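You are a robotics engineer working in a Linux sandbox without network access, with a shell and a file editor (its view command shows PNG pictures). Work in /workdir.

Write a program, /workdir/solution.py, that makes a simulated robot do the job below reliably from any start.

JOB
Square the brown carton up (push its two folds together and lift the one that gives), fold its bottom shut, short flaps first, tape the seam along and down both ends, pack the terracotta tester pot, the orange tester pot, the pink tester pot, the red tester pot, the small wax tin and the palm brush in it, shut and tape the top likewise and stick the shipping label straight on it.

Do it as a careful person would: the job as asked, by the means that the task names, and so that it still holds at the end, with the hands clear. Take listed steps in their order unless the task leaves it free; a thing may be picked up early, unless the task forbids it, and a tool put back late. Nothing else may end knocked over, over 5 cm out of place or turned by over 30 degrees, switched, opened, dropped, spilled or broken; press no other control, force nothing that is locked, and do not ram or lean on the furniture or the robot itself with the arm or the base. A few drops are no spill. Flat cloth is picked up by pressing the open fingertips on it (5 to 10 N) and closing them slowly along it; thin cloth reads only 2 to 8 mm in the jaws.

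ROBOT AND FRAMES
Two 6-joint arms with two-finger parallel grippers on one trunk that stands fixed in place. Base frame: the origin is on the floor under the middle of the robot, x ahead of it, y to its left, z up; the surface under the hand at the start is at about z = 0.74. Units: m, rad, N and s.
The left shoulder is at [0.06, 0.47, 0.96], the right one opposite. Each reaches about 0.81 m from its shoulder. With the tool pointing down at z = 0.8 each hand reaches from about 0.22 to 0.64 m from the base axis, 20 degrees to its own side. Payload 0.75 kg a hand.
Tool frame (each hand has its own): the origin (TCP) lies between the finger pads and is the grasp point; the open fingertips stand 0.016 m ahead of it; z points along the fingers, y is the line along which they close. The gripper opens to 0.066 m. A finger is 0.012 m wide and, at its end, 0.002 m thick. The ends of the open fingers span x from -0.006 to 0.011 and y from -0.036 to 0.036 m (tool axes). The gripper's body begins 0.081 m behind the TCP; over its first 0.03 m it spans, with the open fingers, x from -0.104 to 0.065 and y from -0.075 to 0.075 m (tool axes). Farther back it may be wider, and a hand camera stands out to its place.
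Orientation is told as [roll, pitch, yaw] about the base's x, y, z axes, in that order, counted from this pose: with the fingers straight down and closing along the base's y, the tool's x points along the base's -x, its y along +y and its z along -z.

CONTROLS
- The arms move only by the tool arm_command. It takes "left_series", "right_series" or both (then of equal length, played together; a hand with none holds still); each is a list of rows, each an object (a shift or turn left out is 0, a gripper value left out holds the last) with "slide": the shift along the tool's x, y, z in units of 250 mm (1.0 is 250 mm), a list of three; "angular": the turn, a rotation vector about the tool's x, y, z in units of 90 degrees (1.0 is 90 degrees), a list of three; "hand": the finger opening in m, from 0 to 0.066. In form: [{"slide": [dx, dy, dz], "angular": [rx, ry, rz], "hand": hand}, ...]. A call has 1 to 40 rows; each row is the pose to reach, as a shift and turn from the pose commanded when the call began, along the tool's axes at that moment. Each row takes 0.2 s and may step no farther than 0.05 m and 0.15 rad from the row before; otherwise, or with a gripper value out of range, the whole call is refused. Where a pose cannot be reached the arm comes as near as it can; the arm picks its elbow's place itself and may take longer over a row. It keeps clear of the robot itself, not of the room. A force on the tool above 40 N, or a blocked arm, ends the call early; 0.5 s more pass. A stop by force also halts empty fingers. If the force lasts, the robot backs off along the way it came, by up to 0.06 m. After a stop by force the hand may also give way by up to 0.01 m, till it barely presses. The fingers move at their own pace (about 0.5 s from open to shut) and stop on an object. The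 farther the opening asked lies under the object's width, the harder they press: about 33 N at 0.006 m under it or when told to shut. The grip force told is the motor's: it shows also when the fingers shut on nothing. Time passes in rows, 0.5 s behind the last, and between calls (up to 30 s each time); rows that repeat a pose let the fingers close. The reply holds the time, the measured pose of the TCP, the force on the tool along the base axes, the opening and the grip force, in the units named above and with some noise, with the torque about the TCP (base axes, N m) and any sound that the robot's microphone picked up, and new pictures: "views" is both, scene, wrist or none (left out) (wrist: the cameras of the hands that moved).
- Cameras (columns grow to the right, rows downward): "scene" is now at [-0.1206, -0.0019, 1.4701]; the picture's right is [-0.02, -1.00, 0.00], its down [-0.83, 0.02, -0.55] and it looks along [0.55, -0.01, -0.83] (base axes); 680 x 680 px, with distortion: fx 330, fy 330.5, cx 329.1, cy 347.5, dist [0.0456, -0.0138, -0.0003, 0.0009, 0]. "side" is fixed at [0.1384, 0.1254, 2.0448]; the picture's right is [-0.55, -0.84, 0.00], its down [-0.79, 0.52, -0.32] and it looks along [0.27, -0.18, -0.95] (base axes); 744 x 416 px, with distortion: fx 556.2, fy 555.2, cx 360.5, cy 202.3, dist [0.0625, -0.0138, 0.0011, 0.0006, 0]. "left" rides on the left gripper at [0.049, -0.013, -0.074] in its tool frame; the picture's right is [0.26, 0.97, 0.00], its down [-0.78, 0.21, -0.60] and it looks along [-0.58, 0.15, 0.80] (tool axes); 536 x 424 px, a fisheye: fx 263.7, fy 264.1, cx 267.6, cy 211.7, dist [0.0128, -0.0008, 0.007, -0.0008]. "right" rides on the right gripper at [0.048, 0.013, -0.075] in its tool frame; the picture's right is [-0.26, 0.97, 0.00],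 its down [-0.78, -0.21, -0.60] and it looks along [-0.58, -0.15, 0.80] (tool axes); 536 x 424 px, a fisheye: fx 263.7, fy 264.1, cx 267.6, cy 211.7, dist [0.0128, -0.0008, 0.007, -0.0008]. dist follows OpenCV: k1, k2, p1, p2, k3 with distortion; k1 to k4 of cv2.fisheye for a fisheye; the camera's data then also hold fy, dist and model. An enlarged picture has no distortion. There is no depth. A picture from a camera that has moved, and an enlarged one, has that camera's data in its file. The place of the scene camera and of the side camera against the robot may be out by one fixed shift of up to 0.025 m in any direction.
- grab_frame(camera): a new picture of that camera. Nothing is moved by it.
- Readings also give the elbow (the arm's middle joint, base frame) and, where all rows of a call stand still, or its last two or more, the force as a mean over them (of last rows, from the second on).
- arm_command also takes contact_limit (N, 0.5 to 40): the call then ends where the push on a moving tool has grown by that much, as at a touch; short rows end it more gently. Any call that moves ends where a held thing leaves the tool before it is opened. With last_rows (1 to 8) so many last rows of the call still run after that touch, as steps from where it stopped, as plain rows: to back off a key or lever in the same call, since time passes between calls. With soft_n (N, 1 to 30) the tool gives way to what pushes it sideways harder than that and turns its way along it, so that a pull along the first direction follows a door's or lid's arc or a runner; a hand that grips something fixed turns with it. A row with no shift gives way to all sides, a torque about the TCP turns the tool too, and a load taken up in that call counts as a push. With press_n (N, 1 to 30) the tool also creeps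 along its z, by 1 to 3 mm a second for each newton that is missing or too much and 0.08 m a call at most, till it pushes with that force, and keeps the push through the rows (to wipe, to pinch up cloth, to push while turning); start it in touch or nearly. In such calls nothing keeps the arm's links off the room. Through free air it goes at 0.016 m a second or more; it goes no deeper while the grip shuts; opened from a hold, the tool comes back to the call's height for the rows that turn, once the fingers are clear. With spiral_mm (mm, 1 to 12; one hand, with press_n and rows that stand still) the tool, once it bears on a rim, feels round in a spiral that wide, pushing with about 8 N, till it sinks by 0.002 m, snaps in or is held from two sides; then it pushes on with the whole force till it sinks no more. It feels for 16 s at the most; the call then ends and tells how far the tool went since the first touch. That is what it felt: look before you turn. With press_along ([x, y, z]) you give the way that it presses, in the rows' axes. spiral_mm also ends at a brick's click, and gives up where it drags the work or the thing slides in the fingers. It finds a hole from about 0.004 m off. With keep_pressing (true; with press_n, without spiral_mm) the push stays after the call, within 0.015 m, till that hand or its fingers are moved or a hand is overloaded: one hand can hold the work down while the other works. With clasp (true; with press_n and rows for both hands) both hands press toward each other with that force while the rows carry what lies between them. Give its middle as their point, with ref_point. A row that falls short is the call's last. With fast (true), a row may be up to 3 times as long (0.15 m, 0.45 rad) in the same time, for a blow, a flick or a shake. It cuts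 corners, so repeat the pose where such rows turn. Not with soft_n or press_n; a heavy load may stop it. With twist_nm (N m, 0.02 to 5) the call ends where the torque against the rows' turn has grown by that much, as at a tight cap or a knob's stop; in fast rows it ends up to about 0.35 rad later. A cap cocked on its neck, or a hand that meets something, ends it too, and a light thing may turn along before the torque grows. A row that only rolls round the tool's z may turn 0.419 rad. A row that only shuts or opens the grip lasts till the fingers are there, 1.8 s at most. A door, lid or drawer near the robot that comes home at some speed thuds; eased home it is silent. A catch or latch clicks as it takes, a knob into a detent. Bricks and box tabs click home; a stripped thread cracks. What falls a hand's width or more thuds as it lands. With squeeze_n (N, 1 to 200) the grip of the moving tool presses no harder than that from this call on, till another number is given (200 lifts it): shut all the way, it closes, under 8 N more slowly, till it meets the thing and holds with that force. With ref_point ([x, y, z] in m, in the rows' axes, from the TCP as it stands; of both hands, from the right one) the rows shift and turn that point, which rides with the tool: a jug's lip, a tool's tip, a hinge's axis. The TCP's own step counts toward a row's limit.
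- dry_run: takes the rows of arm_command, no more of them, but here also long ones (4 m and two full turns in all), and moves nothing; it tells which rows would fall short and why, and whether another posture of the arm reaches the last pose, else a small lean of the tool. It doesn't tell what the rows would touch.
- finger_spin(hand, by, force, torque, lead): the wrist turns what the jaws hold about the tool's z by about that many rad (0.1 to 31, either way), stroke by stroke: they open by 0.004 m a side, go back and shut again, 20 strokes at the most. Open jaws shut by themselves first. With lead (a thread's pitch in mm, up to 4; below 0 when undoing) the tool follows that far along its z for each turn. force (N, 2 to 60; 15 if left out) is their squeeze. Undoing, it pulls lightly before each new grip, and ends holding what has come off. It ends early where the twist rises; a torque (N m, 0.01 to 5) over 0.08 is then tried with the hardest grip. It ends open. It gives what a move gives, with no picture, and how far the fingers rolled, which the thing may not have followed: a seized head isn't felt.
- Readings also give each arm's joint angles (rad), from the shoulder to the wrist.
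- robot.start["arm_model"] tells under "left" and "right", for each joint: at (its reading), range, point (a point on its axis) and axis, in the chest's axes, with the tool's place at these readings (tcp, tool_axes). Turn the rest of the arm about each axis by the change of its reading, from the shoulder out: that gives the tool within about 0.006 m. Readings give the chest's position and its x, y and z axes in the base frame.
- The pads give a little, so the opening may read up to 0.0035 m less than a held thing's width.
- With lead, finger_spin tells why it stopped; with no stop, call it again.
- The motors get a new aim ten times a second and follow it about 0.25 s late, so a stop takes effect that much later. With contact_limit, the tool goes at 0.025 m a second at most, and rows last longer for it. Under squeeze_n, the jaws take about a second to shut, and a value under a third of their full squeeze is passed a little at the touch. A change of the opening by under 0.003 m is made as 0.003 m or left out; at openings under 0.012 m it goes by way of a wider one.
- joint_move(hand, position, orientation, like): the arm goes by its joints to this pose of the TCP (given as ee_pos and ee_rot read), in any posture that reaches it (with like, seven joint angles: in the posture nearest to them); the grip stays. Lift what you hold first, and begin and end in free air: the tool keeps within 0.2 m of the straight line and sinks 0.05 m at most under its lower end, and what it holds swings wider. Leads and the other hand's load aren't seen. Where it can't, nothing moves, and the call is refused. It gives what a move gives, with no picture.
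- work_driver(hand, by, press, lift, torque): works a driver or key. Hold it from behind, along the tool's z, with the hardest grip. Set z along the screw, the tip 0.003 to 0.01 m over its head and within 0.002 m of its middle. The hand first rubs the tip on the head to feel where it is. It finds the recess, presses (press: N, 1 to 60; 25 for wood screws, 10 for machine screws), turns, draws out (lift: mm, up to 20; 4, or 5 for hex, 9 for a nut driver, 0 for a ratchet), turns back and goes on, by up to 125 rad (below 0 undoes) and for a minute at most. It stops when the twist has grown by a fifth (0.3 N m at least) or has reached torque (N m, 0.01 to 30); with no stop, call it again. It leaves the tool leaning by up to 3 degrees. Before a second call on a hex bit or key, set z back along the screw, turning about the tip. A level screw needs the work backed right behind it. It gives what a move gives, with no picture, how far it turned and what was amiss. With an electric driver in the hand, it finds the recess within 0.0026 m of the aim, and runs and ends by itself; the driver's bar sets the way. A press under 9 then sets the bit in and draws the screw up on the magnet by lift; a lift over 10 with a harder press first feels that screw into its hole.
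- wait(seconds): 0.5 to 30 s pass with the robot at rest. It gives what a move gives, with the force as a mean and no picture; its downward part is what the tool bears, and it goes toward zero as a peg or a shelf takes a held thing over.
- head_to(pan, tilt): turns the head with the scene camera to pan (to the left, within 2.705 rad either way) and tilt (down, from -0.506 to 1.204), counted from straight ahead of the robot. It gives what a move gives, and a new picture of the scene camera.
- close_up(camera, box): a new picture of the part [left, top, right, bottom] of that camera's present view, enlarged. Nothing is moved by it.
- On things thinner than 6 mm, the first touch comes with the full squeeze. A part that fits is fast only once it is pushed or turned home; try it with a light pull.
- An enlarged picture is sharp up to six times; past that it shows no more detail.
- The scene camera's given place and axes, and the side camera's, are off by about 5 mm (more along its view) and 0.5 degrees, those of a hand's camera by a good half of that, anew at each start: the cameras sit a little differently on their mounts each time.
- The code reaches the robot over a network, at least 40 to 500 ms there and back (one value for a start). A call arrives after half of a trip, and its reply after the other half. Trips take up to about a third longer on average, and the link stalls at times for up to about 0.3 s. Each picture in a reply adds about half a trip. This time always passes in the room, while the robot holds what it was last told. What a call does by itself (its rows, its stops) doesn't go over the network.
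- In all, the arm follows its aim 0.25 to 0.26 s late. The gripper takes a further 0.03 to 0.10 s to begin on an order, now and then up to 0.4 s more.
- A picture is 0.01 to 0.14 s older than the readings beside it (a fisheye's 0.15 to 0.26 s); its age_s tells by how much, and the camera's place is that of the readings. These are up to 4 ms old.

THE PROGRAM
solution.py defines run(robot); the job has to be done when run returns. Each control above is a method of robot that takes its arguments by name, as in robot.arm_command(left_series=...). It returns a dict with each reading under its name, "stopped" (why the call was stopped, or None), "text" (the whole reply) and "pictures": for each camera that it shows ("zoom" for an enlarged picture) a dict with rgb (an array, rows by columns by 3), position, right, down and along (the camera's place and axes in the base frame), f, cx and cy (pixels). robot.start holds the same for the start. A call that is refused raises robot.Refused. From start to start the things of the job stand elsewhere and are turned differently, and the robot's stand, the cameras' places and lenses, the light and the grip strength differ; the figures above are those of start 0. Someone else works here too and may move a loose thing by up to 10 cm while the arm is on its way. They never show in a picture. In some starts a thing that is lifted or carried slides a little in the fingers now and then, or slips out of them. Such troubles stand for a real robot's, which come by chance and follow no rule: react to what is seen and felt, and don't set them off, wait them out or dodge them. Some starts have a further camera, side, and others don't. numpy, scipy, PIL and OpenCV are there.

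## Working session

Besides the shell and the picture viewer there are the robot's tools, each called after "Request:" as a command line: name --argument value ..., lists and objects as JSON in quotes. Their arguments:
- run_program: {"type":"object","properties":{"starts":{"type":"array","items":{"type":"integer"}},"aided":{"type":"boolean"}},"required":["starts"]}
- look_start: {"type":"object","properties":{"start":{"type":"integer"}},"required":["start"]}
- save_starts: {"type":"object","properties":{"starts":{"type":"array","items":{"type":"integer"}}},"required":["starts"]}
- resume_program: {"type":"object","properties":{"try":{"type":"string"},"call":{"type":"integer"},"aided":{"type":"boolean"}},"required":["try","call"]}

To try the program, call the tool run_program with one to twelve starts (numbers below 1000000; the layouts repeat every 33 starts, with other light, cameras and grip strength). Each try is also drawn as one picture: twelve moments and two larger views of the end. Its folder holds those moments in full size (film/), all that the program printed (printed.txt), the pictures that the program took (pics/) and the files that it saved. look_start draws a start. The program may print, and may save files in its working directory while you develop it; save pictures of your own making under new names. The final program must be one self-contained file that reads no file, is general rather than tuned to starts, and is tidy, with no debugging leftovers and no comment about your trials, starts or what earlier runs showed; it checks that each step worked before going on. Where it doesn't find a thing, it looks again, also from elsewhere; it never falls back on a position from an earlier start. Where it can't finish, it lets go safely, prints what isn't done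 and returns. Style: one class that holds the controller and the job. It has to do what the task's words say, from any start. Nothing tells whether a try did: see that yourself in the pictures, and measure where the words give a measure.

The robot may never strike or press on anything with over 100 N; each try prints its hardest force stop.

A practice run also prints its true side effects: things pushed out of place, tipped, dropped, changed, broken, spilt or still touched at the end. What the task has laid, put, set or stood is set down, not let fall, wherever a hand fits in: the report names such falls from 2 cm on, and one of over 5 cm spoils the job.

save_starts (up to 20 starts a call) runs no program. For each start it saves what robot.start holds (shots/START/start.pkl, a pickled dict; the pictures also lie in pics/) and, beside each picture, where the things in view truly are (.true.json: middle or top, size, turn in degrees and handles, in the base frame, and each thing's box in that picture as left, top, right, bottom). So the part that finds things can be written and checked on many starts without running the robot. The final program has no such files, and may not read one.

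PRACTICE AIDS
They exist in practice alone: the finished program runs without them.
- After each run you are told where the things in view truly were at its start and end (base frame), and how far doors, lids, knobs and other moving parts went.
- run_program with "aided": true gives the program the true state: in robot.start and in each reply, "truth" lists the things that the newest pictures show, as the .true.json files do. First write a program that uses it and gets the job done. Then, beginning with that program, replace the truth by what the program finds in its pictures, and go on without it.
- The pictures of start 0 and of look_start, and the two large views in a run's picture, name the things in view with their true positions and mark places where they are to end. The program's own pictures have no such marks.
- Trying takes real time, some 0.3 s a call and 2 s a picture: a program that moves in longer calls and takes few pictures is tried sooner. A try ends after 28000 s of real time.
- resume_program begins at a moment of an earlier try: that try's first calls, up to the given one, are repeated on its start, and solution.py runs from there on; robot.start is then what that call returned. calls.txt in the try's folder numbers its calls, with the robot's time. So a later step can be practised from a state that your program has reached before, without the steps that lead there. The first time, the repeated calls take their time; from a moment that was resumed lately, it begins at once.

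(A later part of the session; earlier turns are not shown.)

View /workdir/tmp/m.png

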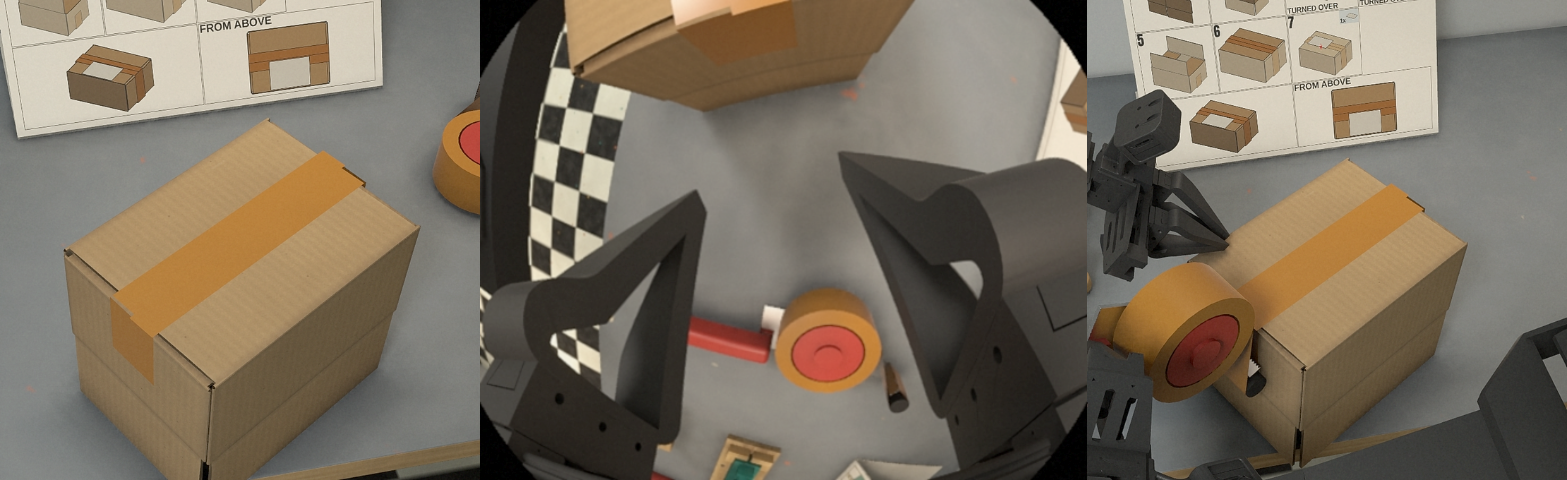

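```bash
cd /workdir; wc -l src/*.py; cat b.sh l.sh; cat src/10_geom.py src/20_see.py
```

```text
  299 src/10_geom.py
  171 src/20_see.py
  174 src/25_fit.py
  222 src/30_ctrl.py
  175 src/40_look.py
   87 src/45_carry.py
  167 src/50_square.py
   61 src/55_flaps.py
  148 src/60_tape.py
   67 src/65_pack.py
   79 src/70_job.py
 1650 total
#!/bin/bash
# b.sh expfile [run[_startN] call]
cd /workdir
python3 - "$@" <<'P'
import sys,pickle,glob
a=sys.argv[1:]; R=None
if len(a)>1:
    r=a[1].split('_'); d=glob.glob(f'runs/{int(r[0]):03d}_'+('start'+r[1] if len(r)>1 else '*'))[0]; n=int(a[2])
    with open(d+'/state.pk','rb') as f:
        while True:
            try: k,s=pickle.load(f)
            except EOFError: break
            if k==n: R=s
    assert R; print(d,n)
src=''.join(open(f).read() for f in sorted(glob.glob('src/[0-8]*.py')))
open('solution.py','w').write(src+f'\nRESUME={R!r}\n'+open('exp/dev.py').read()+open('exp/'+a[0]+'.py').read())
P
[ -n "$2" ] && python3 tools/dry.py
#!/bin/bash
# l.sh [width] [tail]: logs of the newest run
cd /workdir; n=$(ls runs | tail -1 | cut -c1-3)
for d in runs/${n}_*; do echo "== $d"; cut -c1-${1:-190} $d/log.txt | tail -${2:-200}; done
"""Makes up a flat carton, tapes it, packs it and labels it with two arms."""
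import collections
import contextlib
import itertools

import cv2
import numpy as np
from scipy.optimize import least_squares
from scipy.spatial.transform import Rotation

X, Y, Z = np.eye(3)
HANDS = ("left", "right")
CAMERAS = HANDS + ("scene",)
TOOL_DOWN = np.diag([-1.0, 1.0, -1.0])
Row = collections.namedtuple("Row", "sent aim opening push way joints")
Errors = collections.namedtuple("Errors", "seat joints base")
Thing = collections.namedtuple("Thing", "width height grip rings")

# The arm: shoulder places, link lengths, joint ranges and joint stiffness (N m / rad).
SHOULDER = {"left": np.array([0.06, 0.47, 0.96]), "right": np.array([0.06, -0.47, 0.96])}
UPPER_ARM = np.array([0.0595, 0.0, 0.3])
FOREARM, WRIST_TO_TCP = 0.3, 0.1998
JOINT_RANGE = np.array([[-3.054, 3.054], [-1.815, 1.221], [0.2, 3.106],
                        [-3.054, 3.054], [-1.832, 2.199], [-3.054, 3.054]])
JOINT_STIFFNESS = np.array([60.0, 265.0, 227.0, 10.4, 37.0, 10.4])
TIP = np.array([0.0045, 0.0, 0.016])
OPEN = 0.066
JOINT_SIGN = {"left": np.array([-1, 1, 1, -1, 1, -1]), "right": np.ones(6)}
FINGER_END = np.array([[0.0149, 0.043, -0.009], [0.009, 0.035, 0.016], [0.009, 0.0328, 0.016],
                       [-0.0002, 0.0328, 0.016], [-0.0051, 0.033, -0.009]])
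HAND_PARTS = [((-0.022, 0.022), (-0.075, 0.075), (-0.106, -0.081)), ((-0.113, -0.06), (-0.021, 0.021), (-0.145, -0.1)),
              ((0.034, 0.065), (-0.027, 0.027), (-0.098, -0.068)), ((-0.03, 0.03), (-0.03, 0.03), (-0.23, -0.106))]
HAND_STRUTS = [((-0.07, -0.02), (-0.015, 0.015), (-0.17, -0.12)), ((-0.025, 0.025), (-0.055, 0.055), (-0.15, -0.1))]
HAND_CAMERA = np.array([0.049, 0.0, -0.074])
PARKED = {"left": (np.array([0.3, 0.42, 1.0]), TOOL_DOWN), "right": (np.array([0.28, -0.52, 1.0]), TOOL_DOWN)}
HEAD_PAN, HEAD_TILT = -0.2, 0.9

# The table and the carton.
TABLE = 0.74
LENGTH, WIDTH, HEIGHT, FLAP, CARD, SLOT = 0.22, 0.16, 0.102, 0.08, 0.0034, 0.0074
FLAT_TOP, SHORT_HINGE, LONG_HINGE = 0.0122, 0.1117, 0.0817
CLASP, SHOVE = 6, 0.11

# Where the box is worked on, and where it is laid on its side to be turned over: x, y and the heading of its length.
WORK, ON_SIDE = np.array([[0.395, -0.19, -59.0], [0.46, -0.14, -73.0]])

# Colours, as ranges of lightness, warmth and greenness against the bare table.
COLOURS = {"card": ((0.2, 1.9), (0.105, 0.6), (-0.04, 0.04)), "tape": ((0.2, 1.9), (0.28, 0.7), (-0.04, 0.04)),
           "red": ((0.2, 1.9), (0.28, 0.9), (-0.4, -0.11)), "paint": ((0.2, 1.9), (0.18, 0.9), (-0.4, -0.035)),
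           "black": ((0, 0.53), (-0.2, 0.2), (-0.1, 0.1)), "paper": ((1.45, 9), (-0.08, 0.1), (-0.04, 0.04)),
           "lid": ((0.35, 1.3), (0.06, 0.17), (-0.005, 0.04)), "wood": ((0.4, 1.9), (0.09, 0.3), (0.007, 0.04)),
           "dark": ((0, 0.68), (-0.2, 0.06), (-0.04, 0.04)), "table": ((0.5, 1.5), (-0.06, 0.07), (-0.025, 0.025))}
PAINTS = {"terracotta pot": (0.38, -0.08), "orange pot": (0.49, -0.06), "pink pot": (0.27, -0.25), "red pot": (0.45, -0.21)}

# The things to pack: width, height, width and level of the grip, and the rings (radius, from, to, colour) that they are made of.
POT = Thing(0.045, 0.052, (0.045, 0.043), [(0.021, 0, 0.006, "paint"), (0.021, 0.006, 0.035, "any"), (0.021, 0.035, 0.04, "paint"),
                                           (0.0225, 0.04, 0.052, "black"), (0.0162, 0.052, 0.052, "paint")])
THINGS = {**dict.fromkeys(PAINTS, POT),
          "wax tin": Thing(0.054, 0.028, (0.054, 0.02), [(0.027, 0, 0.028, "any"), (0.0235, 0.028, 0.028, "lid")]),
          "palm brush": Thing(0.04, 0.062, (0.03, 0.036), [(0.02, 0.004, 0.02, "wood"), (0.0145, 0.027, 0.036, "any"),
                                                           (0.0165, 0.04, 0.06, "wood")])}
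LABEL, LABEL_LEVEL, LABEL_ACROSS = np.array([0.114, 0.076]), 0.815, -0.037
FEEDER = ((-0.03, 0.085), (-0.058, 0.058), (-0.075, -0.001))

# The things' places in the box: along, across, and the way that the hand leans.
PLACES = [(0, 0.04, 90), (-0.003, -0.04, -103), (0.06, 0.037, 48), (0.06, -0.037, -48), (-0.06, 0.037, 132), (-0.06, -0.037, -132)]
PACKING_TILT, PAD, FLOOR = 30, np.array([0.0045, 0.0, 0.008]), 0.0075

# The tape gun, in its own axes: from the middle of its roller, x toward its nose, z up as it lies.
GUN_LEVEL, ROLLER = 0.768, 0.012
GUN_ROLL, GUN_GRIP = np.array([[-0.106, 0.06, 0.0], [-0.181, 0.0345, -0.017]])
TAPE_DOWN, ON_END, ON_TOP = 0.05, LENGTH / 2 + CARD + ROLLER, CARD / 2 + ROLLER


def vec(*values):
    return np.array(values, float)


def unit(v):
    return np.asarray(v, float) / np.linalg.norm(v)


def sin(degrees):
    return np.sin(np.radians(degrees))


def cos(degrees):
    return np.cos(np.radians(degrees))


def turn(axis, degrees):
    return Rotation.from_rotvec(unit(axis) * np.radians(degrees)).as_matrix()


def rotvec(R):
    return Rotation.from_matrix(R).as_rotvec()


def between(start, end, t):
    """The pose that lies a share t of the way from one pose to another."""
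    return start[0] + t * (end[0] - start[0]), start[1] @ Rotation.from_rotvec(t * rotvec(start[1].T @ end[1])).as_matrix()


def steps_between(start, end, length, angle):
    return max(np.linalg.norm(end[0] - start[0]) / length, np.linalg.norm(rotvec(start[1].T @ end[1])) / angle)


def heading(degrees):
    return vec(np.cos(np.radians(degrees)), np.sin(np.radians(degrees)), 0.0)


def bearing(v):
    return np.degrees(np.arctan2(v[1], v[0]))


def wrap(degrees, period=360.0):
    return (degrees + period / 2) % period - period / 2


def frame(z, y):
    """Tool axes with the fingers along z that close as nearly as possible along y."""
    z = unit(z)
    y = unit(np.asarray(y, float) - z * (z @ y))
    return np.stack([np.cross(y, z), y, z], axis=1)


def slant(toward, degrees):
    """The direction that leans from straight down toward a level direction."""
    return np.sin(np.radians(degrees)) * unit(toward) - np.cos(np.radians(degrees)) * Z


def leaning(toward, tilt, roll=0.0):
    """Tool axes that lean by tilt toward a bearing; unrolled, the hand's camera is on the lower side."""
    return frame(slant(heading(toward), tilt), heading(toward + 90)) @ turn(Z, roll)


def tipped(point, R, opening=None, push=None):
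    """A waypoint that puts the middle between the fingertips at a point."""
    return point - R @ TIP, R, opening, push


def reaching(hand, point, tilt, opening=None, push=None, roll=0.0):
    """A waypoint for the fingertips with the hand leaning in its arm's plane, so that the forearm need not roll."""
    return tipped(point, leaning(bearing(point - SHOULDER[hand]), tilt, roll), opening, push)


def hand_points(p, R, opening):
    """Points on the outside of a hand."""
    points = [point for part in HAND_PARTS for point in itertools.product(*(np.linspace(*span, 4) for span in part))]
    points += [(x, side * (opening / 2 + 0.003 + 0.022 * t), 0.016 - 0.071 * t)
               for t in np.linspace(0, 1, 8) for x in (-0.028 * t, 0.0045, 0.009 + 0.019 * t) for side in (-1, 1)]
    return p + np.array(points) @ R.T


def level_of(place, z):
    return vec(place[0], place[1], z)


def block(middle, top, radius=0.0, half=(0.0, 0.0), axis=X):
    """Something that stands on the table: a rectangle that is widened by a radius."""
    return np.asarray(middle[:2], float), np.array([axis[:2], np.cross(Z, axis)[:2]]), np.array(half), radius, top


def outline(ground):
    """Points on the table round a block's rectangle."""
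    middle, axes, half = ground[:3]
    own = [pair for t in np.linspace(-1, 1, 17) for side in (-1, 1) for pair in ((t, side), (side, t))]
    return np.c_[middle + own * half @ axes, np.full(len(own), TABLE)]


def clearance(points, blocks):
    """The least distance of points from blocks."""
    least = 1.0
    for middle, axes, half, radius, top in blocks:
        beyond = np.abs((points[:, :2] - middle) @ axes.T) - half
        aside = np.linalg.norm(np.maximum(beyond, 0), axis=1) + np.minimum(beyond.max(axis=1), 0) - radius
        above = points[:, 2] - top
        least = min(least, np.where((aside > 0) & (above > 0), np.hypot(aside, above), np.maximum(aside, above)).min())
    return least


def fold_holds(place, level=0.009):
    """Waypoints on the flat carton's middle line: for the left fingertips, the right hand's outer one, and that at the rising fold."""
    along = heading(place[2])
    fold = level_of(place, TABLE) - (LENGTH + WIDTH) / 2 * along

    def left(d, z, tilt=20, push=None):
        return tipped(fold + d * along + z * Z, leaning(place[2], tilt), 0.04, push)

    def right(d, z, push=None, tilt=25):
        return tipped(fold + d * along + z * Z + 0.015 * slant(-along, 90 + tilt), leaning(place[2] + 180, tilt, 90), 0.03, push)

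    def corner(angle, inward, down=0.0, slid=0.0, **more):
        return right(slid + LENGTH - inward + WIDTH * cos(angle), WIDTH * sin(angle) + level - 0.0056 - down, **more)

    return left, right, corner


def wall_hold(roll, centre, axis, angle=0.0, out=0.0, opening=None, lean=0.0):
    """A waypoint for pinching the upper wall of the lying carton from its near end, with the carton turned up by an angle."""
    R = turn(axis, angle)
    inward, top = R @ np.cross(Z, axis), R @ Z
    spot = centre + top * (WIDTH + CARD) / 2 - inward * (HEIGHT / 2 - 0.01 + out) + axis * out * np.tan(np.radians(lean))
    return tipped(spot, frame(inward * cos(lean) - axis * sin(lean), roll * top), opening)


PLATFORM = block((-0.13, 0), 0.85, 0, (0.31, 0.8))
WORK_GROUND = [block(WORK, 1.0, 0.02, (0.115, 0.1), heading(WORK[2])), block(ON_SIDE, 1.0, 0.01, (0.115, 0.09), heading(ON_SIDE[2]))]


def about_y(a):
    return np.array([[np.cos(a), 0, np.sin(a)], [0, 1, 0], [-np.sin(a), 0, np.cos(a)]])


def about_z(a):
    return np.array([[np.cos(a), -np.sin(a), 0], [np.sin(a), np.cos(a), 0], [0, 0, 1]])


def arm_chain(hand, q):
    """Pose of the TCP, and a point on and the direction of each joint's axis."""
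    upper = about_z(q[0]) @ about_y(q[1])
    fore = upper @ about_y(q[2])
    rolled = fore @ about_z(q[3])
    R = rolled @ about_y(q[4]) @ about_z(q[5])
    elbow = SHOULDER[hand] + upper @ UPPER_ARM
    wrist = elbow + FOREARM * fore[:, 2]
    points = np.array([SHOULDER[hand], SHOULDER[hand], elbow, wrist, wrist, wrist])
    axes = np.array([Z, upper[:, 1], upper[:, 1], fore[:, 2], rolled[:, 1], R[:, 2]])
    return wrist + WRIST_TO_TCP * R[:, 2], R, points, axes


def postures(hand, p, R):
    """The joint angles (elbow up, wrist bent either way) for a pose of the TCP; none beyond the reach."""
    w = p - WRIST_TO_TCP * R[:, 2] - SHOULDER[hand]
    upper, lean = np.linalg.norm(UPPER_ARM), np.arctan2(UPPER_ARM[0], UPPER_ARM[2])
    cosine = (w @ w - upper ** 2 - FOREARM ** 2) / (2 * upper * FOREARM)
    if abs(cosine) > 1:
        return []
    bend = np.arccos(cosine)
    waist = np.arctan2(w[1], w[0])
    rise = np.arctan2(np.hypot(w[0], w[1]), w[2]) - np.arctan2(FOREARM * np.sin(bend), upper + FOREARM * cosine)
    M = (about_z(waist) @ about_y(rise + bend)).T @ R
    return [vec(waist, rise - lean, bend + lean, np.arctan2(way * M[1, 2], way * M[0, 2]),
                way * np.arccos(np.clip(M[2, 2], -1, 1)), np.arctan2(way * M[2, 1], -way * M[2, 0])) for way in (1, -1)]


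def arm_joints(hand, p, R, near):
    """The joint angles for a pose that follow on from others without a jump; None beyond the reach."""
    found = [near + wrap(q - near, 2 * np.pi) for q in postures(hand, p, R)]
    return min(found, key=lambda q: np.abs(q - near).sum(), default=None)


def eased_joints(hand, p, R, near):
    """Like arm_joints, but with the wrist nearly straight the tool's axes give a little, so that the forearm rolls slowly."""
    q = arm_joints(hand, p, R, near)
    if q is None or abs(q[3] - near[3]) < 0.05 + 0.5 * abs(q[4]):
        return q
    roll = near[3] + (0.05 + 0.5 * abs(q[4])) * np.sign(q[3] - near[3])

    def miss(others):
        place, axes = arm_chain(hand, np.insert(others, 3, roll))[:2]
        return np.r_[place - p, 0.02 * rotvec(axes.T @ R)]

    return np.insert(least_squares(miss, np.delete(near, 3)).x, 3, roll)


def joint_margin(q):
    """How far (rad) the joints stay from their ends, and the wrist from the arm's own base; negative beyond them."""
    if q is None:
        return -1.0
    wrist = about_y(q[1]) @ (UPPER_ARM + FOREARM * about_y(q[2])[:, 2])
    return min(np.min(q - JOINT_RANGE[:, 0]), np.min(JOINT_RANGE[:, 1] - q), q[2] - 0.3, 4 * (np.linalg.norm(wrist) - 0.135))


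def path_margin(hand, q, path):
    """The least margin of the joints, and of the elbow and the wrist from being straight, along waypoints."""
    least = 1.0
    for start, end in zip(path[:1] + path, path):
        for t in np.linspace(0, 1, int(steps_between(start, end, 0.04, 0.2)) + 2)[1:]:
            q = arm_joints(hand, *between(start, end, t), q)
            if q is None:
                return -1.0
            least = min(least, joint_margin(q), q[2] - 0.52, 0.05 + abs(q[4]) / 2)
    return least


def joint_lag(hand, q, way, force, contact):
    """How far the soft joints rest from their command: sag, a load on the tool, and friction against their way."""
    p, R, points, axes = arm_chain(hand, q)

    def lever(point, pull=-Z):
        return np.einsum("ij,ij->i", np.cross(point - points, pull), axes)

    tool, wrist, elbow = lever(p), lever(points[3]), lever(points[2])
    g1, g2 = tool[1] + (wrist[1] + elbow[1]) / 2, tool[2] + wrist[2] / 2
    sag = vec(0, 22 * g1 + 0.7, 21 * g2, 85 * tool[3], 15 * tool[4] + 0.7, 0) / 1000
    friction = vec(5, 10.7 * abs(g1) + 3.1, 7 * abs(g2) + 4.7, 2.3, 3.3, 4.7) / 1000
    extra = lever(p + R @ contact, force) / JOINT_STIFFNESS
    return sag + extra - way * friction


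# ---------------------------------------------------------------------- pictures
# A view is a picture's dict with two more entries: the camera's true place "p" and axes "R".

def project(view, points):
    c = (np.asarray(points, float) - view["p"]) @ view["R"]
    k, model = view.get("dist"), view.get("model")
    if model == "fisheye":
        r = np.hypot(c[..., 0], c[..., 1]) + 1e-12
        t = np.arctan2(r, c[..., 2])
        x, y = (c[..., i] / r * t * (1 + k[0] * t ** 2 + k[1] * t ** 4 + k[2] * t ** 6 + k[3] * t ** 8) for i in (0, 1))
    else:
        x, y = (c[..., i] / np.maximum(c[..., 2], 1e-4) for i in (0, 1))
        if model:
            r2 = np.minimum(x * x + y * y, 2.5)
            g = 1 + k[0] * r2 + k[1] * r2 ** 2 + k[4] * r2 ** 3
            x, y = x * g + 2 * k[2] * x * y + k[3] * (r2 + 2 * x * x), y * g + k[2] * (r2 + 2 * y * y) + 2 * k[3] * x * y
    return np.stack([view["cx"] + view["f"] * x, view["cy"] + view.get("fy", view["f"]) * y], axis=-1)


def sample(image, uv):
    """The image's values at pixel places, not-a-number outside it."""
    uv = np.asarray(uv, np.float32)
    flat = uv.reshape(-1, 2)
    flat = np.pad(flat, ((0, -len(flat) % 256), (0, 0))).reshape(-1, 256, 2)
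    values = cv2.remap(image, flat, None, cv2.INTER_LINEAR, borderValue=(np.nan,) * 4)
    return values.reshape(-1, *image.shape[2:])[:uv.size // 2].reshape(uv.shape[:-1] + image.shape[2:])


def level_grid(x0, x1, y0, y1, z, step):
    xs, ys = np.meshgrid(np.arange(x0, x1, step), np.arange(y0, y1, step), indexing="ij")
    return np.stack([xs, ys, np.full_like(xs, z)], axis=-1)


def smooth(view):
    if "smooth" not in view:
        view["smooth"] = cv2.GaussianBlur(view["rgb"].astype(np.float32), (0, 0), 0.7)
    return view["smooth"]


def edge_normals(view, points, along, outward):
    """Pixel places of points on edges, and the picture's directions across these edges."""
    uv = project(view, points)
    normals = (project(view, points + 0.001 * along) - uv)[:, ::-1] * [1, -1]
    normals /= np.linalg.norm(normals, axis=1, keepdims=True) + 1e-9
    side = np.einsum("ij,ij->i", project(view, points + 0.001 * outward) - uv, normals)
    return uv, normals * np.where(side < 0, -1, 1)[:, None]


def peaks(strength, steps):
    """For each row: where it is greatest, between the steps, and how great."""
    rows = np.arange(len(strength))
    best = np.clip(strength.argmax(axis=1), 2, strength.shape[1] - 3)
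    near = np.clip(strength[rows[:, None], best[:, None] + np.arange(-2, 3)], 0, None) ** 2 + 1e-9
    return (near * steps[best[:, None] + np.arange(-2, 3)]).sum(axis=1) / near.sum(axis=1), strength[rows, best]


def flat_outline():
    """Points round the flat carton: two that may show as its outline from behind, the one that does from before it, and the way out."""
    half, rim, rows = (LENGTH + WIDTH) / 2, HEIGHT / 2 + FLAP, []
    for side in (-1, 1):
        for d in np.r_[0.012 - half:-0.04:0.006, -0.016:half - 0.006:0.006]:
            long = (d, side * rim, CARD if d < -0.03 else FLAT_TOP)
            short = (d, side * (rim - 0.004), 2 * CARD + 0.035 * (d + half)) if d < -0.03 else long
            rows.append((long, short, (np.nan,) * 3, (0, side, 0)))
        for w in np.r_[-0.12:-0.058:0.006, -0.042:0.043:0.006, 0.06:0.121:0.006]:
            top = vec(side * (half - SLOT / 2 * (abs(w) > HEIGHT / 2)), w, FLAT_TOP if side > 0 else 2 * CARD)
            rows.append((top, top, top - 2 * CARD * Z, (side, 0, 0)))
    return np.array(rows).transpose(1, 0, 2)


def flat_edges(view, place, reach):
    """Matches the flat carton's outline: points in its own axes, the pixels found for them, the edges' normals."""
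    (long, short, foot, outward), axes, middle = flat_outline(), turn(Z, place[2]), level_of(place, TABLE)
    eye = (view["p"] - middle) @ axes
    beyond = [np.sum((edge - eye) * outward, axis=1, keepdims=True) / (eye[2] - edge[:, 2:]) for edge in (long, short)]
    own = np.where(beyond[0] < 0, foot, np.where(beyond[0] > beyond[1], long, short))
    sharp = np.isfinite(own[:, 2])
    own[~sharp] = long[~sharp]
    uv, normals = edge_normals(view, middle + own @ axes.T, np.cross(Z, outward) @ axes.T, outward @ axes.T)
    steps = np.arange(-reach - 2, reach + 2.01, 0.5)
    tone = sample(smooth(view), uv[:, None] + steps[None, :, None] * normals[:, None]) / view["table"]
    warm, light = tone[..., 0] - tone[..., 2], tone.sum(axis=-1)
    fall = np.nan_to_num(warm[:, :-4] - warm[:, 4:], nan=-1)
    fall[~(light[:, 4:] > 0.4 * light[:, :-4])] = -1
    across, strength = peaks(fall, steps[2:-2])
    good = (strength > 0.14) & (sharp | (reach > 12))
    return own[good], (uv + across[:, None] * normals)[good], normals[good]


def table_colour(view):
    """The bare table's colour: the commonest one on the part of it before the robot."""
    colours = sample(smooth(view), project(view, level_grid(0.25, 0.68, -0.72, 0.2, TABLE, 0.006))).reshape(-1, 3)
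    colours = colours[np.isfinite(colours).all(axis=1)]
    light = colours.sum(axis=1)
    colours = colours[light > 0.5 * np.median(light)]
    warm = (colours[:, 0] - colours[:, 2]) / (colours.sum(axis=1) + 20)
    return np.median(colours[warm < np.percentile(warm, 35)], axis=0)


def true_pose(hand, q, errors):
    p, R = arm_chain(hand, q + errors.joints)[:2]
    return p + errors.base, R


def corrected(hand, q, errors, p, R):
    """The true pose of something that rides on a hand and is read at a pose."""
    (read_p, read_R), (true_p, true_R) = arm_chain(hand, q)[:2], true_pose(hand, q, errors)
    return true_p + true_R @ read_R.T @ (p - read_p), true_R @ read_R.T @ R


def set_place(view, errors):
    """Gives a view its camera's true place."""
    camera = view["camera"]
    u, _, v = np.linalg.svd(np.array([view["right"], view["down"], view["along"]]).T)
    p, R = view["position"] + u @ v @ errors[camera].seat[:3], u @ v @ Rotation.from_rotvec(errors[camera].seat[3:]).as_matrix()
    view["p"], view["R"] = corrected(camera, view["q"], errors[camera], p, R) if camera in HANDS else (p, R)
    return view


def finger_edges(view, errors, reach):
    """Matches the ends of the open fingers in their hand's picture: tool points, pixels found, normals."""
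    own, along, outward = [], [], []
    for side in (-1, 1):
        corners = FINGER_END * [1, side, 1]
        for a, b, count in ((corners[0], corners[1], 8), (corners[2], corners[3], 4), (corners[3], corners[4], 8)):
            own += [a + t * (b - a) for t in np.linspace(0.15, 0.85, count)]
            along += [unit(b - a)] * count
            outward += [unit((a + b) / 2 - corners.mean(axis=0))] * count
    p, R = true_pose(view["camera"], view["q"], errors[view["camera"]])
    uv, normals = edge_normals(view, p + np.array(own) @ R.T, np.array(along) @ R.T, np.array(outward) @ R.T)
    steps = np.arange(-reach - 2, reach + 2.01, 0.5)
    light = sample(smooth(view), uv[:, None] + steps[None, :, None] * normals[:, None]).sum(axis=-1)
    across, strength = peaks(np.nan_to_num(light[:, 4:] - light[:, :-4]) * (light[:, :-4] < 200), steps[2:-2])
    good = strength > 70
    return np.array(own)[good], (uv + across[:, None] * normals)[good], normals[good]


def calibrate(views, place):
    """Fits the flat carton's place and the errors of the arms and the cameras to the carton's and the fingers' edges."""
    arm = [0.002, 0.002, 0.003] + [0.005] * 3 + [0.04, 0.01, 0.012, 0.07, 0.05, 0.06] + [0.004, 0.004, 0.002]
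    spread = np.array([0.03, 0.03, 3] + arm * 2 + [0.02] * 3 + [0.009] * 3)
    on_hands = [view for view in views if view["camera"] in HANDS]

    def unpack(x):
        errors = {camera: Errors(*np.split(part, (6, 12))) for camera, part in zip(CAMERAS, np.split(x[3:], (15, 30)))}
        for view in views:
            set_place(view, errors)
        return place + x[:3], errors

    def misses(x):
        at, errors = unpack(x)
        frames = [(level_of(at, TABLE), turn(Z, at[2]))] * len(views)
        frames += [true_pose(view["camera"], view["q"], errors[view["camera"]]) for view in on_hands]
        return [np.einsum("ij,ij->i", project(view, p + own @ R.T) - found, normals)
                for view, (p, R), (own, found, normals) in zip(views + on_hands, frames, matches)]

    def cost(x):
        miss = np.concatenate(misses(x)) / tolerance
        return np.r_[np.sign(miss) * tolerance * np.sqrt(np.log1p(miss ** 2)), 3 * x / spread]

    x = np.zeros(len(spread))
    for reach in (50, 35, 18, 8, 4):
        at, errors = unpack(x)
        matches = [flat_edges(view, at, reach) for view in views] + [finger_edges(view, errors, min(reach, 14)) for view in on_hands]
        tolerance = reach / (2 if reach > 20 else 4)
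        x = least_squares(cost, x, x_scale=spread, max_nfev=12).x
    if np.median([np.sum(np.abs(miss) < 1.5) for miss in misses(x)[:len(views)]]) < 60:
        raise RuntimeError("the cameras don't agree on the flat carton")
    return unpack(x)
```

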